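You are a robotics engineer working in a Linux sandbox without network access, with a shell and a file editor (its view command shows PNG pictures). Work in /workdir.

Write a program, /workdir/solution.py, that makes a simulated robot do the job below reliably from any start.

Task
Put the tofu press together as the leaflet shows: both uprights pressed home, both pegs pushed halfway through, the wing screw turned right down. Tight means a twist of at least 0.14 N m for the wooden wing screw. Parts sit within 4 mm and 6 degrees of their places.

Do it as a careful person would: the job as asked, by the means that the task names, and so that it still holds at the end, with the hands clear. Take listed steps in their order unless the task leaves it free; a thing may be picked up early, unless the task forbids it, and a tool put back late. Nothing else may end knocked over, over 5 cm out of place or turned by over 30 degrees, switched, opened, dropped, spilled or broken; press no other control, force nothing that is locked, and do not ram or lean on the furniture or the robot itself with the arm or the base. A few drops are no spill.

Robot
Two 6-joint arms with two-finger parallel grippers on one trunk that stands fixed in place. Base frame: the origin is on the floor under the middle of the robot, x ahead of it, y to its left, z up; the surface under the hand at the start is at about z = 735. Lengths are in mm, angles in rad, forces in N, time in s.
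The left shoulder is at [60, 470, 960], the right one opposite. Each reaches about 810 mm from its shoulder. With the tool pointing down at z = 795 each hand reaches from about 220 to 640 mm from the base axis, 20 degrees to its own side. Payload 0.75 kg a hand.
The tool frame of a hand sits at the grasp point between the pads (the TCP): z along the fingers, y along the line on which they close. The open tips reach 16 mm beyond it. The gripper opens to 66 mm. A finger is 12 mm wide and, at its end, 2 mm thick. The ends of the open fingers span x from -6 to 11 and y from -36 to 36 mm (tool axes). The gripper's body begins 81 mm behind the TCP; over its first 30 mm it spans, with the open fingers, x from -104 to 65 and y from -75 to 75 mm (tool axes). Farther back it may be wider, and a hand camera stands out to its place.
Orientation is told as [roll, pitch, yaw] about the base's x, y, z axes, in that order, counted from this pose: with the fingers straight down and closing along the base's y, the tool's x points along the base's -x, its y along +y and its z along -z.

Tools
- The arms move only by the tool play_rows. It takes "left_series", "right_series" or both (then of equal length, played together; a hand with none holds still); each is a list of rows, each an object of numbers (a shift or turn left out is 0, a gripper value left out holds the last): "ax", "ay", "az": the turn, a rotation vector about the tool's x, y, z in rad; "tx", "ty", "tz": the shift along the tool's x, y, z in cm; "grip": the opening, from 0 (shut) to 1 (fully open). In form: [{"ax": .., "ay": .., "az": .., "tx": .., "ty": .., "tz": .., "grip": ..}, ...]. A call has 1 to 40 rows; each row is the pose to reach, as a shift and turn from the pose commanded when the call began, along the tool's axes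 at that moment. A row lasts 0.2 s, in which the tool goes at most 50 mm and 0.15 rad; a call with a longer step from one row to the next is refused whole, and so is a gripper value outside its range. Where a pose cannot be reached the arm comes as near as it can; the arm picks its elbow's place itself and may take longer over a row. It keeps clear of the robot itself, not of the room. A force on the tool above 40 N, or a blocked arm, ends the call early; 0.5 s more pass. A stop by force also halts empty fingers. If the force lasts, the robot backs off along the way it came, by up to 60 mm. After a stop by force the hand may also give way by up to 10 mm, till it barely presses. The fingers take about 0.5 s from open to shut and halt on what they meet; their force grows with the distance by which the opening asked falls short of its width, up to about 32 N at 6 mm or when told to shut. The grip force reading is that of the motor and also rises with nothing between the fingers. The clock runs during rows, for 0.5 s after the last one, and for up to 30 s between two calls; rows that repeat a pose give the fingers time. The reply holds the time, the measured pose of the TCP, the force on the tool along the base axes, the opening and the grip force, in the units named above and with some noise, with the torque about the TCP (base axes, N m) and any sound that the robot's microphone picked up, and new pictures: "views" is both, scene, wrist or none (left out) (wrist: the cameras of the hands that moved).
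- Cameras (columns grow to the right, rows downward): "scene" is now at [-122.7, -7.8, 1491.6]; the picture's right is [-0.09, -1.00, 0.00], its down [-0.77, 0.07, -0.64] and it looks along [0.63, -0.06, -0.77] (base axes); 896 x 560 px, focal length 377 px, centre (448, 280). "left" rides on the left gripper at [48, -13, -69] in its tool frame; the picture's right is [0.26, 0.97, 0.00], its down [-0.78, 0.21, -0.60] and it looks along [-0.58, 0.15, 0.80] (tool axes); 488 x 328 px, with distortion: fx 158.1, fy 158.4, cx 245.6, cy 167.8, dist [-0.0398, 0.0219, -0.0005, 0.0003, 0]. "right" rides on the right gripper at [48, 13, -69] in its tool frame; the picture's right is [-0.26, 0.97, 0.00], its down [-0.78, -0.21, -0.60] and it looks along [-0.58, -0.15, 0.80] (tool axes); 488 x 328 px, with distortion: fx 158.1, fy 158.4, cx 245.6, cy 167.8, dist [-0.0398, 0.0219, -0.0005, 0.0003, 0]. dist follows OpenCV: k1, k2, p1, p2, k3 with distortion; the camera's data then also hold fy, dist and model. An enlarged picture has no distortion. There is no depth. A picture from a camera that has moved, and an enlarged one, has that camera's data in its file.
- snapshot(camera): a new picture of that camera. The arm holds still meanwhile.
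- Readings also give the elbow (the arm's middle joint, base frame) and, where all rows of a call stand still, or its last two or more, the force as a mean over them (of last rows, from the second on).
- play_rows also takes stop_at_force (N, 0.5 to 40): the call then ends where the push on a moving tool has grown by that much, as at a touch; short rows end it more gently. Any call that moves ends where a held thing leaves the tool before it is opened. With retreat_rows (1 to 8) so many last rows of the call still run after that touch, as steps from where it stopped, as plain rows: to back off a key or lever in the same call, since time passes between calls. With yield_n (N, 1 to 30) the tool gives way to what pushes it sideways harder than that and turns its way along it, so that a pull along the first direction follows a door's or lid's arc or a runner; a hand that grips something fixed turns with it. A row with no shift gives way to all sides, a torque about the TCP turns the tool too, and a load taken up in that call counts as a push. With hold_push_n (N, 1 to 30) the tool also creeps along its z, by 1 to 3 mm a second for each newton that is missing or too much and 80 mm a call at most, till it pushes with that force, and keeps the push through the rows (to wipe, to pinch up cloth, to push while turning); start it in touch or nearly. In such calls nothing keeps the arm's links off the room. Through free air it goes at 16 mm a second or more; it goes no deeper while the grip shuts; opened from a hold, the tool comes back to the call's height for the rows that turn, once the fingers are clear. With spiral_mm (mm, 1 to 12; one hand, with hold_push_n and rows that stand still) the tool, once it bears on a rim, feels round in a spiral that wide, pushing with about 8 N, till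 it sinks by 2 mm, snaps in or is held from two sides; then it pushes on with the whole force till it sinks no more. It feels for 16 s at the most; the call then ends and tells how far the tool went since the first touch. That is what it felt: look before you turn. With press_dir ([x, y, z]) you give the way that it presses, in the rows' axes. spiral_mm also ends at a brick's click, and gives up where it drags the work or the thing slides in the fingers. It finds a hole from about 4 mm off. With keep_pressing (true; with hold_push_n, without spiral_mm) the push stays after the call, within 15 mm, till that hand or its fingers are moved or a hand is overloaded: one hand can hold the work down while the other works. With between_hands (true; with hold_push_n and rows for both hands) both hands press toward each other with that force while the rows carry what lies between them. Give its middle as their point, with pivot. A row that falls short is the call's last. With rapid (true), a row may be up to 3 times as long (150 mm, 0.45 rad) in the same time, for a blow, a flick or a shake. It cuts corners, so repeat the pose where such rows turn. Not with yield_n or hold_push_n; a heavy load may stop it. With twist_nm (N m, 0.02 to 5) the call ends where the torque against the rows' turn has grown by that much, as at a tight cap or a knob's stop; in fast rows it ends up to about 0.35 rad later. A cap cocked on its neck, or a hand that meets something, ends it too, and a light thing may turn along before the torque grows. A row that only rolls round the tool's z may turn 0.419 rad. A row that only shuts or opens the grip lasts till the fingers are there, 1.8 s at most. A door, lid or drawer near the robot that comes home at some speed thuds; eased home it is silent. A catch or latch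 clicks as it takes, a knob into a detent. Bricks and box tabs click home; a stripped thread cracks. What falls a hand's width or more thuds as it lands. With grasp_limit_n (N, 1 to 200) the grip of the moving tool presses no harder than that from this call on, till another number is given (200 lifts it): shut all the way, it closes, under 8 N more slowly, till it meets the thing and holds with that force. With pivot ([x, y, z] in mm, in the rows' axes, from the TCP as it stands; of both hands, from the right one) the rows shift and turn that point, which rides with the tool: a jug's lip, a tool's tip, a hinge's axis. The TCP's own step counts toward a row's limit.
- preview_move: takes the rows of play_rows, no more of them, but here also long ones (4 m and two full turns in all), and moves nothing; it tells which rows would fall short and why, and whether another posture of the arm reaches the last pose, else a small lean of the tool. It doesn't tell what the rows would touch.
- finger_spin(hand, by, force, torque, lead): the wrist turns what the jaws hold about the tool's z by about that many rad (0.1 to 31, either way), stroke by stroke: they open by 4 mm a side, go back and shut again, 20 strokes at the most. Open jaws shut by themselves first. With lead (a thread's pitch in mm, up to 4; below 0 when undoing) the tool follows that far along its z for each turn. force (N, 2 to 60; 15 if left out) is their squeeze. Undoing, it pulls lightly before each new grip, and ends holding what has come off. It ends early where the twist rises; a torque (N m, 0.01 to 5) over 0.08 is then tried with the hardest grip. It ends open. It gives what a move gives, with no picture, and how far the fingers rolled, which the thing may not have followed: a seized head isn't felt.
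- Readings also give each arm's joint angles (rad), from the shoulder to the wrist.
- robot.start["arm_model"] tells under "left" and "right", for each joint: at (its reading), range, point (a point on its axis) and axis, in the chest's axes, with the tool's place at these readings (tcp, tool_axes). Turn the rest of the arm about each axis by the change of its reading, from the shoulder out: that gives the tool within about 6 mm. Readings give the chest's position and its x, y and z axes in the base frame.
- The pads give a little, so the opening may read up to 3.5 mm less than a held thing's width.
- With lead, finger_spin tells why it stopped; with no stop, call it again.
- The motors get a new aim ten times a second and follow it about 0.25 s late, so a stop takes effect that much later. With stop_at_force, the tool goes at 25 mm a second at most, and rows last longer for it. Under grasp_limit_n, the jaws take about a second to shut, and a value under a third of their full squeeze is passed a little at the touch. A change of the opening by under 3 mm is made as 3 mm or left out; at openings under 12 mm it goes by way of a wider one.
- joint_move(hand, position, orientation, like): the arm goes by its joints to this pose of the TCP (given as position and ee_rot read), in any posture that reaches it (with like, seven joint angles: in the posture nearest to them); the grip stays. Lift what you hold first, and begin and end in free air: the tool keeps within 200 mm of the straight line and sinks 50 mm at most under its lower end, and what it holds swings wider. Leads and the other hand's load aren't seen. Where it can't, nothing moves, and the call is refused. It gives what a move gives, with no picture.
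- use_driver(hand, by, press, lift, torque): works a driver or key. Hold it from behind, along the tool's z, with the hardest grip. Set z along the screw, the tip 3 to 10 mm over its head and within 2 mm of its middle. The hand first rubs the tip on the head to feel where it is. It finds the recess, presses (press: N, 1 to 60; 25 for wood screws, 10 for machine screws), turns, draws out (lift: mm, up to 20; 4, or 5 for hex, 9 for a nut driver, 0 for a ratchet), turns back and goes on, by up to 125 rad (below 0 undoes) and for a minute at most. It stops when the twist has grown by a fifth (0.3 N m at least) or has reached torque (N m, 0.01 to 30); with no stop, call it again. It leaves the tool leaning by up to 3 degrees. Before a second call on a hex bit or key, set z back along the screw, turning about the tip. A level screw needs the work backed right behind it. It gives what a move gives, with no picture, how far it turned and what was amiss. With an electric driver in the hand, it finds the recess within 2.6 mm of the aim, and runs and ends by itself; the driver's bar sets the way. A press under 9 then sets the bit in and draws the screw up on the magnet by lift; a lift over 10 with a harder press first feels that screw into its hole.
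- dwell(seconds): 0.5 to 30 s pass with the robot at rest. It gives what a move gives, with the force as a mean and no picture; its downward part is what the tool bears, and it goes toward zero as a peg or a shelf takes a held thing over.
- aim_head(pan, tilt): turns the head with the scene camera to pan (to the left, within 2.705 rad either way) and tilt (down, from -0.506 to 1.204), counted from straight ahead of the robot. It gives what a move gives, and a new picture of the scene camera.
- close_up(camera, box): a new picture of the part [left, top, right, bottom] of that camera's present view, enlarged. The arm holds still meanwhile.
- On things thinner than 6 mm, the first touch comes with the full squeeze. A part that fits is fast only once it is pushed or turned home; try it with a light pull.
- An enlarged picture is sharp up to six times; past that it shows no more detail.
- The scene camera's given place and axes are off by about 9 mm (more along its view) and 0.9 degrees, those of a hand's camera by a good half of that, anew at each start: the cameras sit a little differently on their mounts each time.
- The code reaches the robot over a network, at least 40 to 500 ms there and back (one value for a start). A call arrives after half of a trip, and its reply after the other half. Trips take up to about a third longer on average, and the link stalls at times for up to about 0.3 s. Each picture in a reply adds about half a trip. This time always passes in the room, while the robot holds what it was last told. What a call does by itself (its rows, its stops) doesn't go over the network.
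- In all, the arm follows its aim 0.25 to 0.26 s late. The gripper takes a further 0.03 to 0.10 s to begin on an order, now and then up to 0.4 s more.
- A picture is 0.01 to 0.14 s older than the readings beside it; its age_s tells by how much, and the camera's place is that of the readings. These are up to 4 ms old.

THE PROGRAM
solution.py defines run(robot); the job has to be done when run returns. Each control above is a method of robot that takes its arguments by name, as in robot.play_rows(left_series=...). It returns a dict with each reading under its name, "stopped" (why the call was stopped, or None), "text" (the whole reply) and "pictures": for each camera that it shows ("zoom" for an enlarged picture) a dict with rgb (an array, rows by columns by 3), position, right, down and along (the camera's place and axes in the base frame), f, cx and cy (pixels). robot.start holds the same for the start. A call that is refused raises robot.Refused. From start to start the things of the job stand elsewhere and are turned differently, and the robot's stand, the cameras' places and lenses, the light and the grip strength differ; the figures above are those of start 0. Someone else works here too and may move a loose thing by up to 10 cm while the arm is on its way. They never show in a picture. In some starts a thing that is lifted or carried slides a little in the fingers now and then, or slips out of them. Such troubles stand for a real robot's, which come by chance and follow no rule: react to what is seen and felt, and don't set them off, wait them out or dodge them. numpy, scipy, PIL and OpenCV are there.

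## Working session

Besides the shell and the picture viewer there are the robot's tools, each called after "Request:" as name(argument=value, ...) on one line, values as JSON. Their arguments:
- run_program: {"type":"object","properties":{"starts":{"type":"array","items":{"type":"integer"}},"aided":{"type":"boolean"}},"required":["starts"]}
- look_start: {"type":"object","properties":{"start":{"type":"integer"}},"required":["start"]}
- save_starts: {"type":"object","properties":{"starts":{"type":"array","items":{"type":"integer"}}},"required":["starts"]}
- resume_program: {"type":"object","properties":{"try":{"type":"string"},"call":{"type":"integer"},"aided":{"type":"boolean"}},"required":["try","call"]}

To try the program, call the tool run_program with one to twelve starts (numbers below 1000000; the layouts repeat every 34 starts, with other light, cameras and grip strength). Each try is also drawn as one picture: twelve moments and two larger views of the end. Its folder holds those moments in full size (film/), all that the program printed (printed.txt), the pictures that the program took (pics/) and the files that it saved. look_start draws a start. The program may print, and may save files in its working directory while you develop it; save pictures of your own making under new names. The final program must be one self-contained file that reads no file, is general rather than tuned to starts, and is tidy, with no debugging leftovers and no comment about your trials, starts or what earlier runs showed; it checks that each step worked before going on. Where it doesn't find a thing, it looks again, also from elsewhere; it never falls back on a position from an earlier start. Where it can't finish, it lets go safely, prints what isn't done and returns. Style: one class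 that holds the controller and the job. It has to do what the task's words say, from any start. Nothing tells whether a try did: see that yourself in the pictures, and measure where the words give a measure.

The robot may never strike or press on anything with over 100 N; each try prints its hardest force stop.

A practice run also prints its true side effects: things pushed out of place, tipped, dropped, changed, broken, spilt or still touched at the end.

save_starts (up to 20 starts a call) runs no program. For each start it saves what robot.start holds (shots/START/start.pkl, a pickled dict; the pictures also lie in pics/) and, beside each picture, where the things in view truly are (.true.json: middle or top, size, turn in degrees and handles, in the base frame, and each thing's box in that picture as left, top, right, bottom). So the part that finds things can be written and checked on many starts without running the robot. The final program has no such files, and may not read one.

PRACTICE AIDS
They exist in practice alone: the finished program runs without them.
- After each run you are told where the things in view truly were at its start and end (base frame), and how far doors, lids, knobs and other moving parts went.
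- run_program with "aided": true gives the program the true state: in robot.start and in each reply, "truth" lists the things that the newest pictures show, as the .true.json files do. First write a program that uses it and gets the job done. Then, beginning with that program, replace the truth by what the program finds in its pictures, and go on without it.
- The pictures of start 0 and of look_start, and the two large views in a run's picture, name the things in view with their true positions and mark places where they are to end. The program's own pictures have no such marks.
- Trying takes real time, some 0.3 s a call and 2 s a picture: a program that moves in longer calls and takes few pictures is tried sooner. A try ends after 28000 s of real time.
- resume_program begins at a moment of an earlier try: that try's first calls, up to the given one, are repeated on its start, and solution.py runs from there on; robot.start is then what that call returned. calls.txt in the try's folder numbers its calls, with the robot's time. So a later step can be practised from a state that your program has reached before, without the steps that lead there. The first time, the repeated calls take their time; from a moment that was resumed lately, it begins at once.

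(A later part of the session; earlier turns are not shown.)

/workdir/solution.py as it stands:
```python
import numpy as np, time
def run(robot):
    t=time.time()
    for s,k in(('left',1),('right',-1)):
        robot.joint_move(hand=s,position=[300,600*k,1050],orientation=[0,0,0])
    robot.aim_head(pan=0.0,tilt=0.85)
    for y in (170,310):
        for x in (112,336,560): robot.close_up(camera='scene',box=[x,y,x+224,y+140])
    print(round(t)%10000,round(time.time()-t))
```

```bash
cd /workdir; ls; wc -l src/*; cat build.py ed.py; cat src/h_arm.py
```

```text
an1.py
an2.py
an3.py
an4.py
an5.py
build.py
cal_008_start1.pkl
cal_008_start18.pkl
dev.py
ed.py
fing.pkl
g1.py
g10.py
g2.py
g3.py
g4.py
g5.py
g6.py
g7.py
g8.py
g9.py
harness.py
k0.py
kin0.py
m.png
mont.py
offfind.py
offplan.py
pics
plot.py
prof.py
runs
shots
solution.py
src
start0
tab.py
tab.txt
tab2.py
v.py
x1.py
x2.py
x3.py
x4.py
x5.py
      0 src/__pycache__
     70 src/a_math.py
     99 src/b_shape.py
    182 src/c_parts.py
    293 src/d_vision.py
     72 src/e_arm.py
    111 src/f_plan.py
     48 src/g_find.py
    244 src/h_arm.py
    267 src/i_see.py
    187 src/j_plan.py
    291 src/l_job.py
   1864 total
import glob,sys
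s=''.join(open(f).read() for f in sorted(glob.glob('/workdir/src/[a-j]_*.py'))+sorted(glob.glob('/workdir/src/[l-m]_*.py')))
if len(sys.argv)>1: s+='\n\n'+open('/workdir/harness.py').read()+'\n'+open(sys.argv[1]).read()
open('/workdir/solution.py','w').write(s)
def sub(f,a,b,n=1):
    f='/workdir/'+(f if '.' in f else __import__('glob').glob('/workdir/src/'+f+'_*.py')[0][9:])
    s=open(f).read();assert a in s,(f,a);open(f,'w').write(s.replace(a,b) if n==0 else s.replace(a,b,n))
def setdef(f,name,text):
    import re
    f='/workdir/'+(f if '.' in f else __import__('glob').glob('/workdir/src/'+f+'_*.py')[0][9:])
    s=open(f).read();m=re.search(r'^( *)def '+name+r'\(',s,re.M);ind=m.group(1)
    e=re.search(r'\n\n+(?= {0,%d}\S)'%len(ind),s[m.end():])
    end=m.end()+e.start() if e else len(s.rstrip('\n'))
    open(f,'w').write(s[:m.start()]+text.strip('\n')+s[end:])


class Trouble(Exception):
    """A step did not work out; the job may try it again."""


class TofuPress:
    """Finds the parts, plans how to hold and pass them, and builds the press step by step."""

    def __init__(self, robot):
        self.robot = robot
        self.kinds = kinds_of_part()
        self.arms = [self.new_arm(side, robot.start) for side in ("left", "right")]
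        self.trunk = frame(pose(), shape=trunk_shape([arm.shoulder for arm in self.arms]))
        self.lenses = {name: Record(f=p["f"], centre=np.array([p["cx"], p["cy"]]),
                                    size=np.array(np.shape(p["rgb"])[1::-1]))
                       for name, p in robot.start["pictures"].items()}
        self.head = self.base = self.board = self.table = None
        self.parts, self.steps, self.sounds = [], [], []
        self.take(robot.start)

    # ------------------------------------------------------------ where the arms truly are
    # An arm's error is 6 joint offsets, a shift of its shoulder and a 6-fold local remainder.

    LOCAL_DOUBT = np.diag(np.r_[[0.9] * 3, [0.25 * DEG] * 3] ** 2)

    def new_arm(self, side, start):
        arm = arm_geometry(start["arm_model"][side], start["chest position"])
        arm.side, arm.held, arm.opening = side, None, FULL_OPENING
        arm.q = arm.aim = np.delete(start[side + "_joint angles"], 2)
        arm.bias = np.zeros((2, 6))
        arm.error = np.zeros(15)
        arm.doubt = np.diag(np.r_[np.array([1.2, 1.2, 1.2, 2.2, 2.2, 2.2]) * DEG, 9, 9, 4, np.zeros(6)] ** 2)
        arm.doubt[9:, 9:] = self.LOCAL_DOUBT
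        arm.tool = frame(pose(), shape=hand_shape(FULL_OPENING))
        arm.eye = frame(inverse(read_pose(start, side)) @ camera_pose(start["pictures"][side]), arm.tool, name=side)
        arm.links = [frame(pose(), shape=link_shape(48, length(arm.upper))),
                     frame(pose(), shape=link_shape(40, arm.fore))]
        return arm

    def other(self, arm):
        return self.arms[arm is self.arms[0]]

    def take(self, reply):
        """Brings both arms up to date with the readings of a reply."""
        for arm in self.arms:
            counted = np.delete(reply[arm.side + "_joint angles"], 2)
            weights = np.r_[[1 / 0.1] * 3, [1 / 0.0005] * 3]
            miss = gap(forward(arm, counted)[0], read_pose(reply, arm.side))
            rows = np.vstack([jacobian(arm, counted) * weights[:, None], np.eye(6) / 0.003])
            q = counted + np.linalg.lstsq(rows, np.r_[miss * weights, np.zeros(6)], rcond=None)[0]
            fading = np.r_[np.ones(9), np.ones(6) * np.exp(-length(q - arm.q) / 0.5)]
            arm.error, arm.doubt = arm.error * fading, arm.doubt * np.outer(fading, fading)
            arm.doubt[9:, 9:] += (1 - fading[-1] ** 2) * self.LOCAL_DOUBT
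            arm.q, arm.opening = q, float(reply[arm.side + "_finger_gap"])
            arm.force = np.array(reply[arm.side + "_wrist_force"], float)
            arm.torque = np.array(reply[arm.side + "_wrist_torque"], float)
            self.pose_arm(arm)
        self.sounds += [line for line in reply["text"].splitlines() if line.startswith("heard")]
        return reply

    def pose_arm(self, arm):
        arm.tool.local = self.true_pose(arm, arm.q)
        arm.tool.shape = hand_shape(round(max(arm.opening, 0.0)))
        _, spins, points = forward(arm, arm.q + arm.error[:6])
        for link, a, b in zip(arm.links, (1, 2), (2, 3)):
            along = unit(points[b] - points[a])
            link.local = pose(points[a] + arm.error[6:9], np.c_[np.cross(spins[1], along), spins[1], along])

    def true_pose(self, arm, q):
        return nudge(shifted(forward(arm, q + arm.error[:6])[0], arm.error[6:9]), arm.error[9:])

    def posture(self, arm, tool, near=None):
        """The readings at which the tool truly has this pose."""
        q = backward(arm, shifted(nudge(tool, -arm.error[9:]), -arm.error[6:9]))[0] - arm.error[:6]
        return q if near is None else near + (q - near + np.pi) % (2 * np.pi) - np.pi

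    def error_rows(self, arm):
        return np.c_[jacobian(arm, arm.q + arm.error[:6]), np.eye(6)[:, :3], np.eye(6)]

    def tool_doubt(self, arm):
        rows = self.error_rows(arm)
        return rows @ arm.doubt @ rows.T

    def correct(self, arm, covariance):
        """Takes the tool's pose as a fit has left it into the arm's error."""
        seen, before = arm.tool.local, self.tool_doubt(arm)
        gain = arm.doubt @ self.error_rows(arm).T @ np.linalg.inv(before)
        for _ in range(3):
            arm.error = arm.error + gain @ gap(self.true_pose(arm, arm.q), seen)
        arm.doubt = arm.doubt - gain @ (before - covariance) @ gain.T
        arm.doubt = (arm.doubt + arm.doubt.T) / 2
        arm.doubt[9:, 9:] += 0.05 * self.LOCAL_DOUBT
        self.pose_arm(arm)

    # ------------------------------------------------------------ moving

    STIFFNESS = np.array([80, 280, 280, 57, 100, 16]) * 1000.0

    def lag(self, arm, q, sense):
        """How far the joints come to rest from their aim: they sag, and friction holds them back."""
        points = forward(arm, q)[2]
        far = length((points[3] - points[1])[:2]) / 550
        sag = np.array([0, 23 * far, 7, 0, 4, 0]) / 1000
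        friction = np.array([1.2, 6 + 9 * far, 7, 3, 2, 3]) / 1000
        return sag - sense * friction + (arm.bias[0] * (1 - sense) + arm.bias[1] * (1 + sense)) / 2

    def play(self, arm, aims, paces, **options):
        """Leads the motors through these aims, each at so many mm a row; tells why it stopped."""
        stations, here = [], arm.aim
        for aim, pace in zip(aims, np.broadcast_to(paces, len(aims))):
            aim = np.clip(aim, arm.limits[:, 0] + 0.02, arm.limits[:, 1] - 0.02)
            line = forward(arm, np.linspace(here, aim, 9))[0]
            steps = np.array([gap(a, b) for a, b in zip(line, line[1:])])
            longest = 8 * max(np.linalg.norm(steps[:, :3], axis=1).max(),
                              330 * np.linalg.norm(steps[:, 3:], axis=1).max())
            stations += list(np.linspace(here, aim, int(longest / pace) + 2)[1:])
            here = aim
        for first in range(0, len(stations), 40):
            batch = stations[first:first + 40]
            changes = inverse(forward(arm, arm.aim)[0]) @ forward(arm, np.array(batch))[0]
            rows = [dict(zip(("tx", "ty", "tz", "ax", "ay", "az"),
                             np.r_[c[:3, 3] / 10, turn_of(c[:3, :3])].tolist())) for c in changes]
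            reply = self.take(self.robot.play_rows(**{arm.side + "_series": rows}, **options))
            arm.aim = batch[-1]
            if reply["stopped"]:
                arm.aim = arm.q - self.lag(arm, arm.q, np.zeros(6))
                return reply["stopped"]
        return None

    def follow(self, arm, postures, pace=25.0, free=True, **options):
        """Takes the joints through these postures, making up for sag and friction. In free air it
        learns from what is left over, and ends with the aims where the joints do not creep."""
        aims, paces, here, last = [], [], arm.q, None
        for q in postures:
            sense = np.clip((q - here) / 0.002, -1, 1)
            if last is None or np.abs(sense - last)[:3].max() > 0.9:
                aims.append(here - self.lag(arm, here, sense))
                paces.append(45)
            aims.append(q - self.lag(arm, q, sense))
            paces.append(pace)
            here, last = q, sense
        aims += [aims[-1]] * 2 + [here - self.lag(arm, here, last * [1, 0.4, 0.4, 1, 1, 1])] * free
        stopped = self.play(arm, aims, paces + [45] * (2 + free), **options)
        if stopped:
            raise Trouble(f"the {arm.side} arm was stopped: {stopped}")
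        if free:
            left = np.clip(arm.q - here, -0.012, 0.012) * [0.5, 0.7, 0.6, 0.3, 0.4, 0.3]
            arm.bias += left * np.clip(np.abs(last) * [0.7 - 0.3 * last, 0.7 + 0.3 * last], 0, 1)
            arm.bias = np.clip(arm.bias, -0.03, 0.03)

    def slide(self, arm, target, pace=8.0, free=True):
        """Moves the tool along a straight line to a pose."""
        step = gap(arm.tool.local, target)
        count = int(max(length(step[:3]) / 12, length(step[3:]) / 0.08)) + 1
        postures = [arm.q]
        for k in range(count):
            postures.append(self.posture(arm, nudge(arm.tool.local, step * (k + 1) / count), postures[-1]))
        self.follow(arm, postures[1:], pace, free)

    def misplaced(self, arm, target, points):
        """How far points that ride with the tool are from where the target pose has them."""
        return carry(target, points) - carry(arm.tool.local, points)

    def settle(self, arm, target, tolerance=1.0, points=(PAD,), loose=None, tries=6, pace=8.0):
        """Moves to a pose and corrects till the points are there; along loose it is less strict."""
        for _ in range(tries):
            self.slide(arm, target, pace)
            miss = self.misplaced(arm, target, points)
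            if loose is not None:
                miss = miss - 0.8 * np.outer(miss @ loose, loose)
            if np.linalg.norm(miss, axis=1).max() < tolerance:
                return True
        return False

    def bear(self, arm, tool, point, force, torque=np.zeros(3)):
        """Aims the motors so that the tool, stopped at this pose, exerts a force at a point and a torque."""
        q = self.posture(arm, tool, arm.q)
        rows = jacobian(arm, q)
        wrench = np.r_[force, torque + np.cross(point - tool[:3, 3], force)]
        yielding = rows.T @ wrench / self.STIFFNESS
        sense = np.linalg.solve(rows, np.r_[force, torque / 100 ** 2 * 50])
        sense = np.clip(4 * sense / np.abs(sense).max(), -1, 1)
        stopped = self.play(arm, [q - self.lag(arm, q, sense) + yielding] * 4, 4.0)
        if stopped:
            raise Trouble(f"the {arm.side} arm was stopped: {stopped}")

    def grip(self, arm, opening, **options):
        row = {"grip": float(np.clip(opening / FULL_OPENING, 0, 1))}
        self.take(self.robot.play_rows(**{arm.side + "_series": [row] * 3}, **options))

    def obstacles(self, arm=None, without=()):
        """The solids that an arm must keep clear of."""
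        nodes = [self.trunk, self.table, self.board, self.base] + self.parts
        if arm is not None:
            nodes += [self.other(arm).tool] + self.other(arm).links
            without = (*without, arm.held)
        return solids_of([n for n in nodes if not among(n, without)])

    def room_along(self, arm, postures, solids):
        tools = forward(arm, postures + arm.error[:6])[0]
        tools[:, :3, 3] += arm.error[6:9]
        room = hand_room(tools, arm.opening, solids, 40.0)
        if arm.held:
            skin = carry(arm.held.local, arm.held.shape.skin)
            room = np.minimum(room, clearance(carry_all(tools, skin), 0, solids, 40.0).min(1))
        return room, tools[:, :3, 3]

    def travel(self, arm, goal):
        """Goes to a posture by the lowest way that keeps hand and load well clear of everything."""
        solids, best = self.obstacles(arm), None
        lift = np.array([0, -1.0, 0, 0, 0, 0])
        ways = [(0, 0)] + [(a, b) for a in (0.06, 0.14, 0.24, 0.38, 0.55) for b in (0.06, 0.14, 0.24, 0.38, 0.55)]
        for up, down in sorted(ways, key=sum):
            corners = [arm.q, arm.q + up * lift, goal + down * lift, goal]
            line = np.vstack([np.linspace(a, b, int(length(b - a) / 0.03) + 2) for a, b in zip(corners, corners[1:])])
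            room, places = self.room_along(arm, line, solids)
            gone = np.r_[0, np.cumsum(np.linalg.norm(np.diff(places, axis=0), axis=1))]
            wanted = np.minimum(np.minimum(room[0] - 2 + 0.12 * gone, room[-1] - 2 + 0.12 * (gone[-1] - gone)), 28)
            lack = (wanted - room).max()
            if best is None or lack < best[0] - 1:
                best = (lack, corners[1:] if up else [goal], (room - np.minimum(wanted, 2)).min())
            if lack <= 0:
                break
        if best[2] < -3:
            raise Trouble(f"the {arm.side} arm has no free way")
        self.follow(arm, best[1], 22.0 if arm.held else 32.0)

    def rest_pose(self, arm):
        return pose(arm.shoulder + [240, 130 * np.sign(arm.shoulder[1]), 90], TOOL_DOWN)

    def sync(self, arm, tool):
        """Goes to a pose by the joints, after which the motors' aim is known exactly."""
        aim = backward(arm, tool)[0]
        self.take(self.robot.joint_move(
            hand=arm.side, position=tool[:3, 3].tolist(), like=np.insert(aim, 2, 0).tolist(),
            orientation=Rotation.from_matrix(tool[:3, :3] @ TOOL_DOWN).as_euler("xyz").tolist()))
        arm.aim = aim

    def park(self, arm):
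        rest = self.rest_pose(arm)
        if length(arm.q - backward(arm, rest)[0]) > 0.15:
            self.travel(arm, backward(arm, rest)[0])
            self.sync(arm, rest)wc: src/__pycache__: Is a directory
```

```bash
cd /workdir; cat src/l_job.py
```

```text
    # ------------------------------------------------------------ taking and passing

    def outline(self, part, near=None, reach=70.0):
        """A part's skin in the base frame, or what of it lies within reach of a point."""
        points = carry(world(part), part.shape.skin)
        if near is None:
            return points
        distances = np.linalg.norm(points - near, axis=1)
        return points[distances < max(reach, distances.min() + 10)]

    def close_on(self, arm, part, index, lean=np.eye(4), giver=None, looks=2):
        """Brings the hand to a grasp by sight and shuts it."""
        kind, arms = part.kind, [arm] + [giver] * bool(giver)
        grasp = kind.grasps[index] @ lean
        opening = kind.openings[index] + 30 * length(turn_of(lean[:3, :3]))
        if abs(opening - arm.opening) > 3:
            self.grip(arm, opening)
        self.travel(arm, self.posture(arm, backed(world(part) @ grasp, 45 if looks > 1 else 32)))
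        for back, leeway in ((22, 14), (0, 5))[-looks:]:
            pad = carry(world(part) @ grasp, PAD)
            seen = self.look(arms, [part] * (not giver), self.outline(part, pad, 100))
            if seen.share(part) < 0.45 or length(carry(world(part) @ grasp, PAD) - pad) > leeway:
                raise Trouble(f"the {kind.name} is not where it was")
            self.settle(arm, backed(world(part) @ grasp, back), 2.0 if back else 1.0, tries=2 if back else 4)
        lying = inverse(arm.tool.local) @ world(part)
        self.grip(arm, 0)
        if abs(arm.opening - kind.widths[index] + 1.5) > 4.5:
            self.grip(arm, kind.openings[index])
            raise Trouble(f"the fingers missed the {kind.name}")
        meant = pose(-PAD) @ inverse(kind.grasps[index])
        off = gap(np.eye(4), pose(-PAD) @ lying @ inverse(meant)) * [1, 0, 1, 0, 1, 0]
        part.local, part.parent = pose(PAD) @ nudge(np.eye(4), off) @ meant, arm.tool
        part.width, arm.held = kind.widths[index], part
        part.doubt = swinging(part, 1.2, 2.5)

    def let_go(self, arm):
        """Opens the fingers as far as there is room, and draws them back."""
        part, arm.held = arm.held, None
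        if part.parent is arm.tool:
            attach(part, self.base if part.step else None)
            part.doubt = np.linalg.inv(spread(1.5, 1.5))
        way = np.array([backed(arm.tool.local, d) for d in (0, 12, 25)])
        openings = np.minimum(arm.opening + 1 + np.array([RELEASE, 10, 14, 20]), FULL_OPENING)
        solids = self.obstacles(arm, [part])
        rooms = np.array([hand_room(way, opening, solids, 3.0).min() for opening in openings])
        self.play(arm, [arm.q - self.lag(arm, arm.q, np.zeros(6))], 20)
        self.grip(arm, openings[np.argmax(rooms + 0.02 * openings)])
        self.slide(arm, way[1], 4.0, free=False)
        self.slide(arm, backed(way[0], 45), 10.0)

    def pick(self, part, plan):
        arm = plan.arm
        self.close_on(arm, part, plan.index, plan.lean)
        self.slide(arm, shifted(arm.tool.local, 32 * Z))
        if self.look([arm], [], self.outline(part)).share(part) < 0.4:
            raise Trouble(f"the {part.name} does not sit in the fingers as it should")

    def pass_on(self, giver, part, step):
        taker, meeting = self.other(giver), self.plan_meeting(giver, part, step)
        self.travel(giver, self.posture(giver, meeting.place @ inverse(part.local)))
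        self.close_on(taker, part, meeting.index, giver=giver)
        self.let_go(giver)
        self.park(giver)
        return taker

    def fetch(self, step):
        """Gets a part for this step into a hand that can set it in."""
        arm = next((arm for arm in self.arms if arm.held), None)
        if arm is None:
            options = [(self.plan_pick(part, step), part) for part in self.parts
                       if part.kind is step.kind and not part.step]
            plan, part = min(options, key=lambda option: option[0].cost)
            if not np.isfinite(plan.cost):
                raise Trouble(f"there is no way to take the {step.kind.name}")
            arm = plan.arm
            self.park(self.other(arm))
            self.pick(part, plan)
            if not plan.direct:
                arm = self.pass_on(arm, part, step)
        for _ in range(2):
            if np.isfinite(self.plan_put(arm, step).cost):
                return arm
            arm = self.pass_on(arm, arm.held, step)
        return arm

    # ------------------------------------------------------------ setting in

    def plan_put(self, arm, step):
        part = arm.held
        costs = self.put_costs(arm, part, step, inverse(part.local)[None], np.array([part.width]), 1.5)[0]
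        twin, last = np.unravel_index(costs.argmin(), costs.shape)
        return Record(cost=costs.min(), twin=part.kind.twins[twin], last=step.lasts[last])

    def way_in(self, step):
        return self.base.local[:3, :3] @ step.way

    def misfit(self, part, step):
        """How far a part is short of home where it lags most, how far to the side of its way, and
        by what angle askew."""
        here, way = world(part), self.way_in(step)
        off = min((gap(here, self.goal(step) @ twin) for twin in part.kind.twins), key=lambda s: length(s[3:]))
        if len(part.kind.twins) > 2:
            off[3:] -= here[:3, 2] * (here[:3, 2] @ off[3:])
        lags = np.cross(off[3:], self.leading(part, step) @ here[:3, :3].T) @ way
        return Record(out=off[:3] @ way, lag=off[:3] @ way + lags.max(), askew=length(off[3:]),
                      aside=length(off[:3] - way * (off[:3] @ way)))

    def leading(self, part, step):
        """The points of a part that go in first."""
        ahead = part.shape.skin @ (step.home[:3, :3].T @ step.way)
        return part.shape.skin[ahead > ahead.max() - 2]

    def tool_for(self, part, step, out, aside=np.zeros(3)):
        """The tool pose at which a held part is so many mm short of home."""
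        return shifted(self.goal(step, out), aside) @ inverse(step.home) @ part.home @ inverse(part.local)

    def look_at(self, arms, part, step):
        """Looks at a part together with its place and its mates."""
        points = np.vstack([self.outline(part), carry(self.goal(step), part.shape.skin)])
        seen = self.look(arms, [part] + [mate.part for mate, _ in step.mates], points)
        if seen.share(part) < 0.4:
            raise Trouble(f"the {part.name} is not where it should be")

    def line_up(self, arm, part, step, out, aside=np.zeros(3), tries=7):
        """Holds a part over its place, with its leading end well aligned."""
        points = carry(part.local, self.leading(part, step))
        self.settle(arm, self.tool_for(part, step, out, aside), step.play, points, self.way_in(step), tries, 6.0)

    def feed(self, arm, part, step, last, aside):
        """Leads a part on by short, light steps till it is there or goes no farther."""
        stalls, out = 0, self.misfit(part, step).out
        while out > last + 0.6 and stalls < (4 if out > last + 1.8 else 1):
            ahead = max([gate for gate in step.gates if gate - 3 < out] + [last])
            stride = np.clip(out - ahead - 2, 3.5, 9.0) + 0.8 * stalls
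            self.slide(arm, self.tool_for(part, step, max(out - stride, last - 2.5), aside), 4.0, free=False)
            before, out = out, self.misfit(part, step).out
            stalls = stalls + 1 if before - out < 0.6 else 0
        part.doubt = part.doubt + swinging(part, 0.8, 1.2)
        self.base.doubt = self.base.doubt + sliding(0.8)
        for mate, _ in step.mates:
            mate.part.doubt = mate.part.doubt + np.linalg.inv(spread(0.3, 0.5))

    def put(self, arm, step):
        """Sets the held part in, as far as it goes without force, and looks after each gate. Where it
        has caught, it is lifted a little and tried again slightly to one side."""
        part, plan = arm.held, self.plan_put(arm, step)
        if not np.isfinite(plan.cost):
            raise Trouble(f"the {part.name} cannot be set in as it is held")
        part.home = step.home @ plan.twin
        self.travel(arm, self.posture(arm, self.tool_for(part, step, step.entry + 22)))
        part.doubt = part.doubt + swinging(part, 1.0, 1.5)
        self.look_at([arm], part, step)
        self.line_up(arm, part, step, step.entry + 7, tries=2)
        self.look_at([arm], part, step)
        way, misses, aside = self.way_in(step), 0, np.zeros(3)
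        self.line_up(arm, part, step, step.entry + 3)
        stages = [gate - 7 for gate in step.gates if gate - 7 > plan.last + 4] + [plan.last]
        while stages:
            self.feed(arm, part, step, stages[0], aside)
            self.look_at([arm], part, step)
            lag = self.misfit(part, step).lag
            gate = min([gate for gate in step.gates if gate > lag - 8], default=step.entry)
            if lag < stages[0] + 3.2 or lag < step.gates[-1] - 8:
                stages.pop(0)
                continue
            misses += 1
            if misses > 8:
                raise Trouble(f"the {part.name} does not go in")
            aside = 0.55 * np.sqrt(misses - 1) * turn(2.4 * misses * way) @ np.cross(way, Y)
            self.slide(arm, shifted(arm.tool.local, -(gate + 4 - self.misfit(part, step).out) * way), 5.0)
            self.line_up(arm, part, step, gate + 3, aside)
        part.step, step.part = step, part

    def press(self, arm, step, point, most):
        """Pushes down on an upright, harder and harder till it snaps home or the fingers slide."""
        start = arm.tool.local.copy()
        for force in range(8, most + 1, 3):
            if step.snapped or self.heard("snap") or start[2, 3] - arm.tool.local[2, 3] > 6:
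                break
            self.bear(arm, shifted(start, -1.0 * Z), point, -force * Z)
        step.snapped = step.snapped or self.heard("snap")
        self.base.doubt = self.base.doubt + sliding(1.0)

    def reach_for(self, part, step, line, way, lean_cost):
        """Brings shut fingertips to the start of a line; gives the arm and its pose for any point."""
        arm, tool_at = self.plan_touch(part, line, way, lean_cost)
        self.park(self.other(arm))
        self.withdraw(arm)
        self.grip(arm, 0)
        self.travel(arm, self.posture(arm, backed(tool_at(line[0]), 15)))
        self.look_at([arm], part, step)
        return arm, tool_at

    def push_through(self, step):
        """Takes a peg anew by its free end and leads it on till it stands out equally on both sides."""
        part, kind = step.part, step.kind
        at = world(part) @ kind.grasps
        there = pose(self.misfit(part, step).out * self.way_in(step)) @ at
        tools = np.stack([at, backed(at, 18), backed(at, 40), there, backed(there, 30)], 1)
        solids = self.obstacles(without=[part])
        costs = np.array([self.run_costs(arm, tools, kind.openings[:, None], solids) for arm in self.arms])
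        if not np.isfinite(costs.min()):
            raise Trouble(f"the {step.name} is out of reach")
        side, index = np.unravel_index(costs.argmin(), costs.shape)
        arm = self.arms[side]
        self.park(self.other(arm))
        self.close_on(arm, part, index)
        self.settle(arm, shifted(arm.tool.local, self.goal(step, 1.0)[:3, 3] - world(part)[:3, 3]), 1.0, tries=3, pace=4.0)
        self.let_go(arm)
        return arm

    # ------------------------------------------------------------ the wing screw

    PITCH = 5.0

    def wound(self, step, angle):
        """The screw's pose once it has been turned in by a further angle."""
        here = world(step.part)
        heading = np.arctan2(here[1, 0], here[0, 0]) - angle
        return pose(self.goal(step, self.misfit(step.part, step).out - self.PITCH * angle / (2 * np.pi))[:3, 3],
                    turn(heading * Z))

    def plan_stroke(self, step, arm, grasps, openings, most):
        """Which of these grasps turns the screw farthest with ease, and how far."""
        angles = np.linspace(0, most, int(most / 0.17) + 2)
        tools = np.array([self.wound(step, angle) for angle in angles]) @ grasps[:, None]
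        runs = np.stack([tools[:, 1:], tools[:, :-1], backed(tools[:, 1:], 30), backed(tools[:, :-1], 40)], 2)
        costs = self.run_costs(arm, runs, openings[:, None, None], self.obstacles(without=[step.part]))
        merits = 4 * angles[1:] - np.maximum.accumulate(costs, 1)
        index, k = np.unravel_index(merits.argmax(), merits.shape)
        return Record(arm=arm, index=index, angle=angles[k + 1], merit=merits.max())

    def rethread(self, step, angle, doubt):
        """Takes the screw to have turned by an angle, give or take so many degrees."""
        part = step.part
        part.local, part.parent = inverse(self.base.local) @ self.wound(step, angle), self.base
        part.doubt = np.linalg.inv(spread(np.array([0.2, 0.2, 0.6]), np.array([0.3, 0.3, doubt])))

    def stroke(self, arm, step, angle, sink, **options):
        """Turns the screw with the hand that holds its wing; tells whether the twist ended that."""
        start, postures = arm.tool.local.copy(), [arm.q]
        grasp = inverse(self.wound(step, 0)) @ start
        for part_of in np.linspace(0, angle, int(angle / 0.12) + 2)[1:]:
            postures.append(self.posture(arm, shifted(self.wound(step, part_of) @ grasp, -sink * Z), postures[-1]))
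        try:
            self.follow(arm, postures[1:], 20.0, free=False, **options)
        except Trouble as trouble:
            if "torque" not in str(trouble):
                raise
            return True
        finally:
            self.rethread(step, -gap(start, arm.tool.local)[5], 4)
            self.base.doubt = self.base.doubt + sliding(1.0)
        return False

    def take_wing(self, step, most):
        """Takes the screw by its wing where a long stroke can follow."""
        part, kind = step.part, step.kind
        pads = carry_all(kind.grasps, PAD[None])[:, 0]
        wings = np.nonzero((pads[:, 2] > 20) & (np.abs(pads[:, 1]) < 1) & (kind.grasps[:, 2, 2] < -0.1))[0]
        plans = [self.plan_stroke(step, arm, kind.grasps[wings], kind.openings[wings], most) for arm in self.arms]
        plan = max(plans, key=lambda p: p.merit + 3 * (length(p.arm.tool.local[:3, 3] - world(part)[:3, 3]) < 120))
        if not np.isfinite(plan.merit):
            raise Trouble("the wing screw is out of reach")
        arm, index = plan.arm, wings[plan.index]
        self.park(self.other(arm))
        self.close_on(arm, part, index, looks=1)
        return plan

    def heard(self, sound):
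        return any(sound in line for line in self.sounds)

    def withdraw(self, arm):
        """Draws a hand out of whatever it is near, by the way with the most room."""
        solids = self.obstacles(arm)
        ways = [-arm.tool.local[:3, 2], Z, unit(Z - arm.tool.local[:3, 2]), -X]
        lines = [np.array([self.posture(arm, shifted(arm.tool.local, d * way), arm.q) for d in (0, 8, 16, 28, 45)])
                 for way in ways]
        rooms = [self.room_along(arm, line, solids)[0] for line in lines]
        if rooms[0][0] < 20:
            self.follow(arm, lines[int(np.argmax([np.minimum(room, 3).sum() + 0.02 * room[-1] for room in rooms]))][1:], 8.0)

    def prepare(self):
        for arm in self.arms:
            self.sync(arm, self.rest_pose(arm))
        self.find_parts(self.find_kit())
        self.lay_out_steps()
        for arm in self.arms:
            self.calibrate(arm)
            self.park(arm)
```

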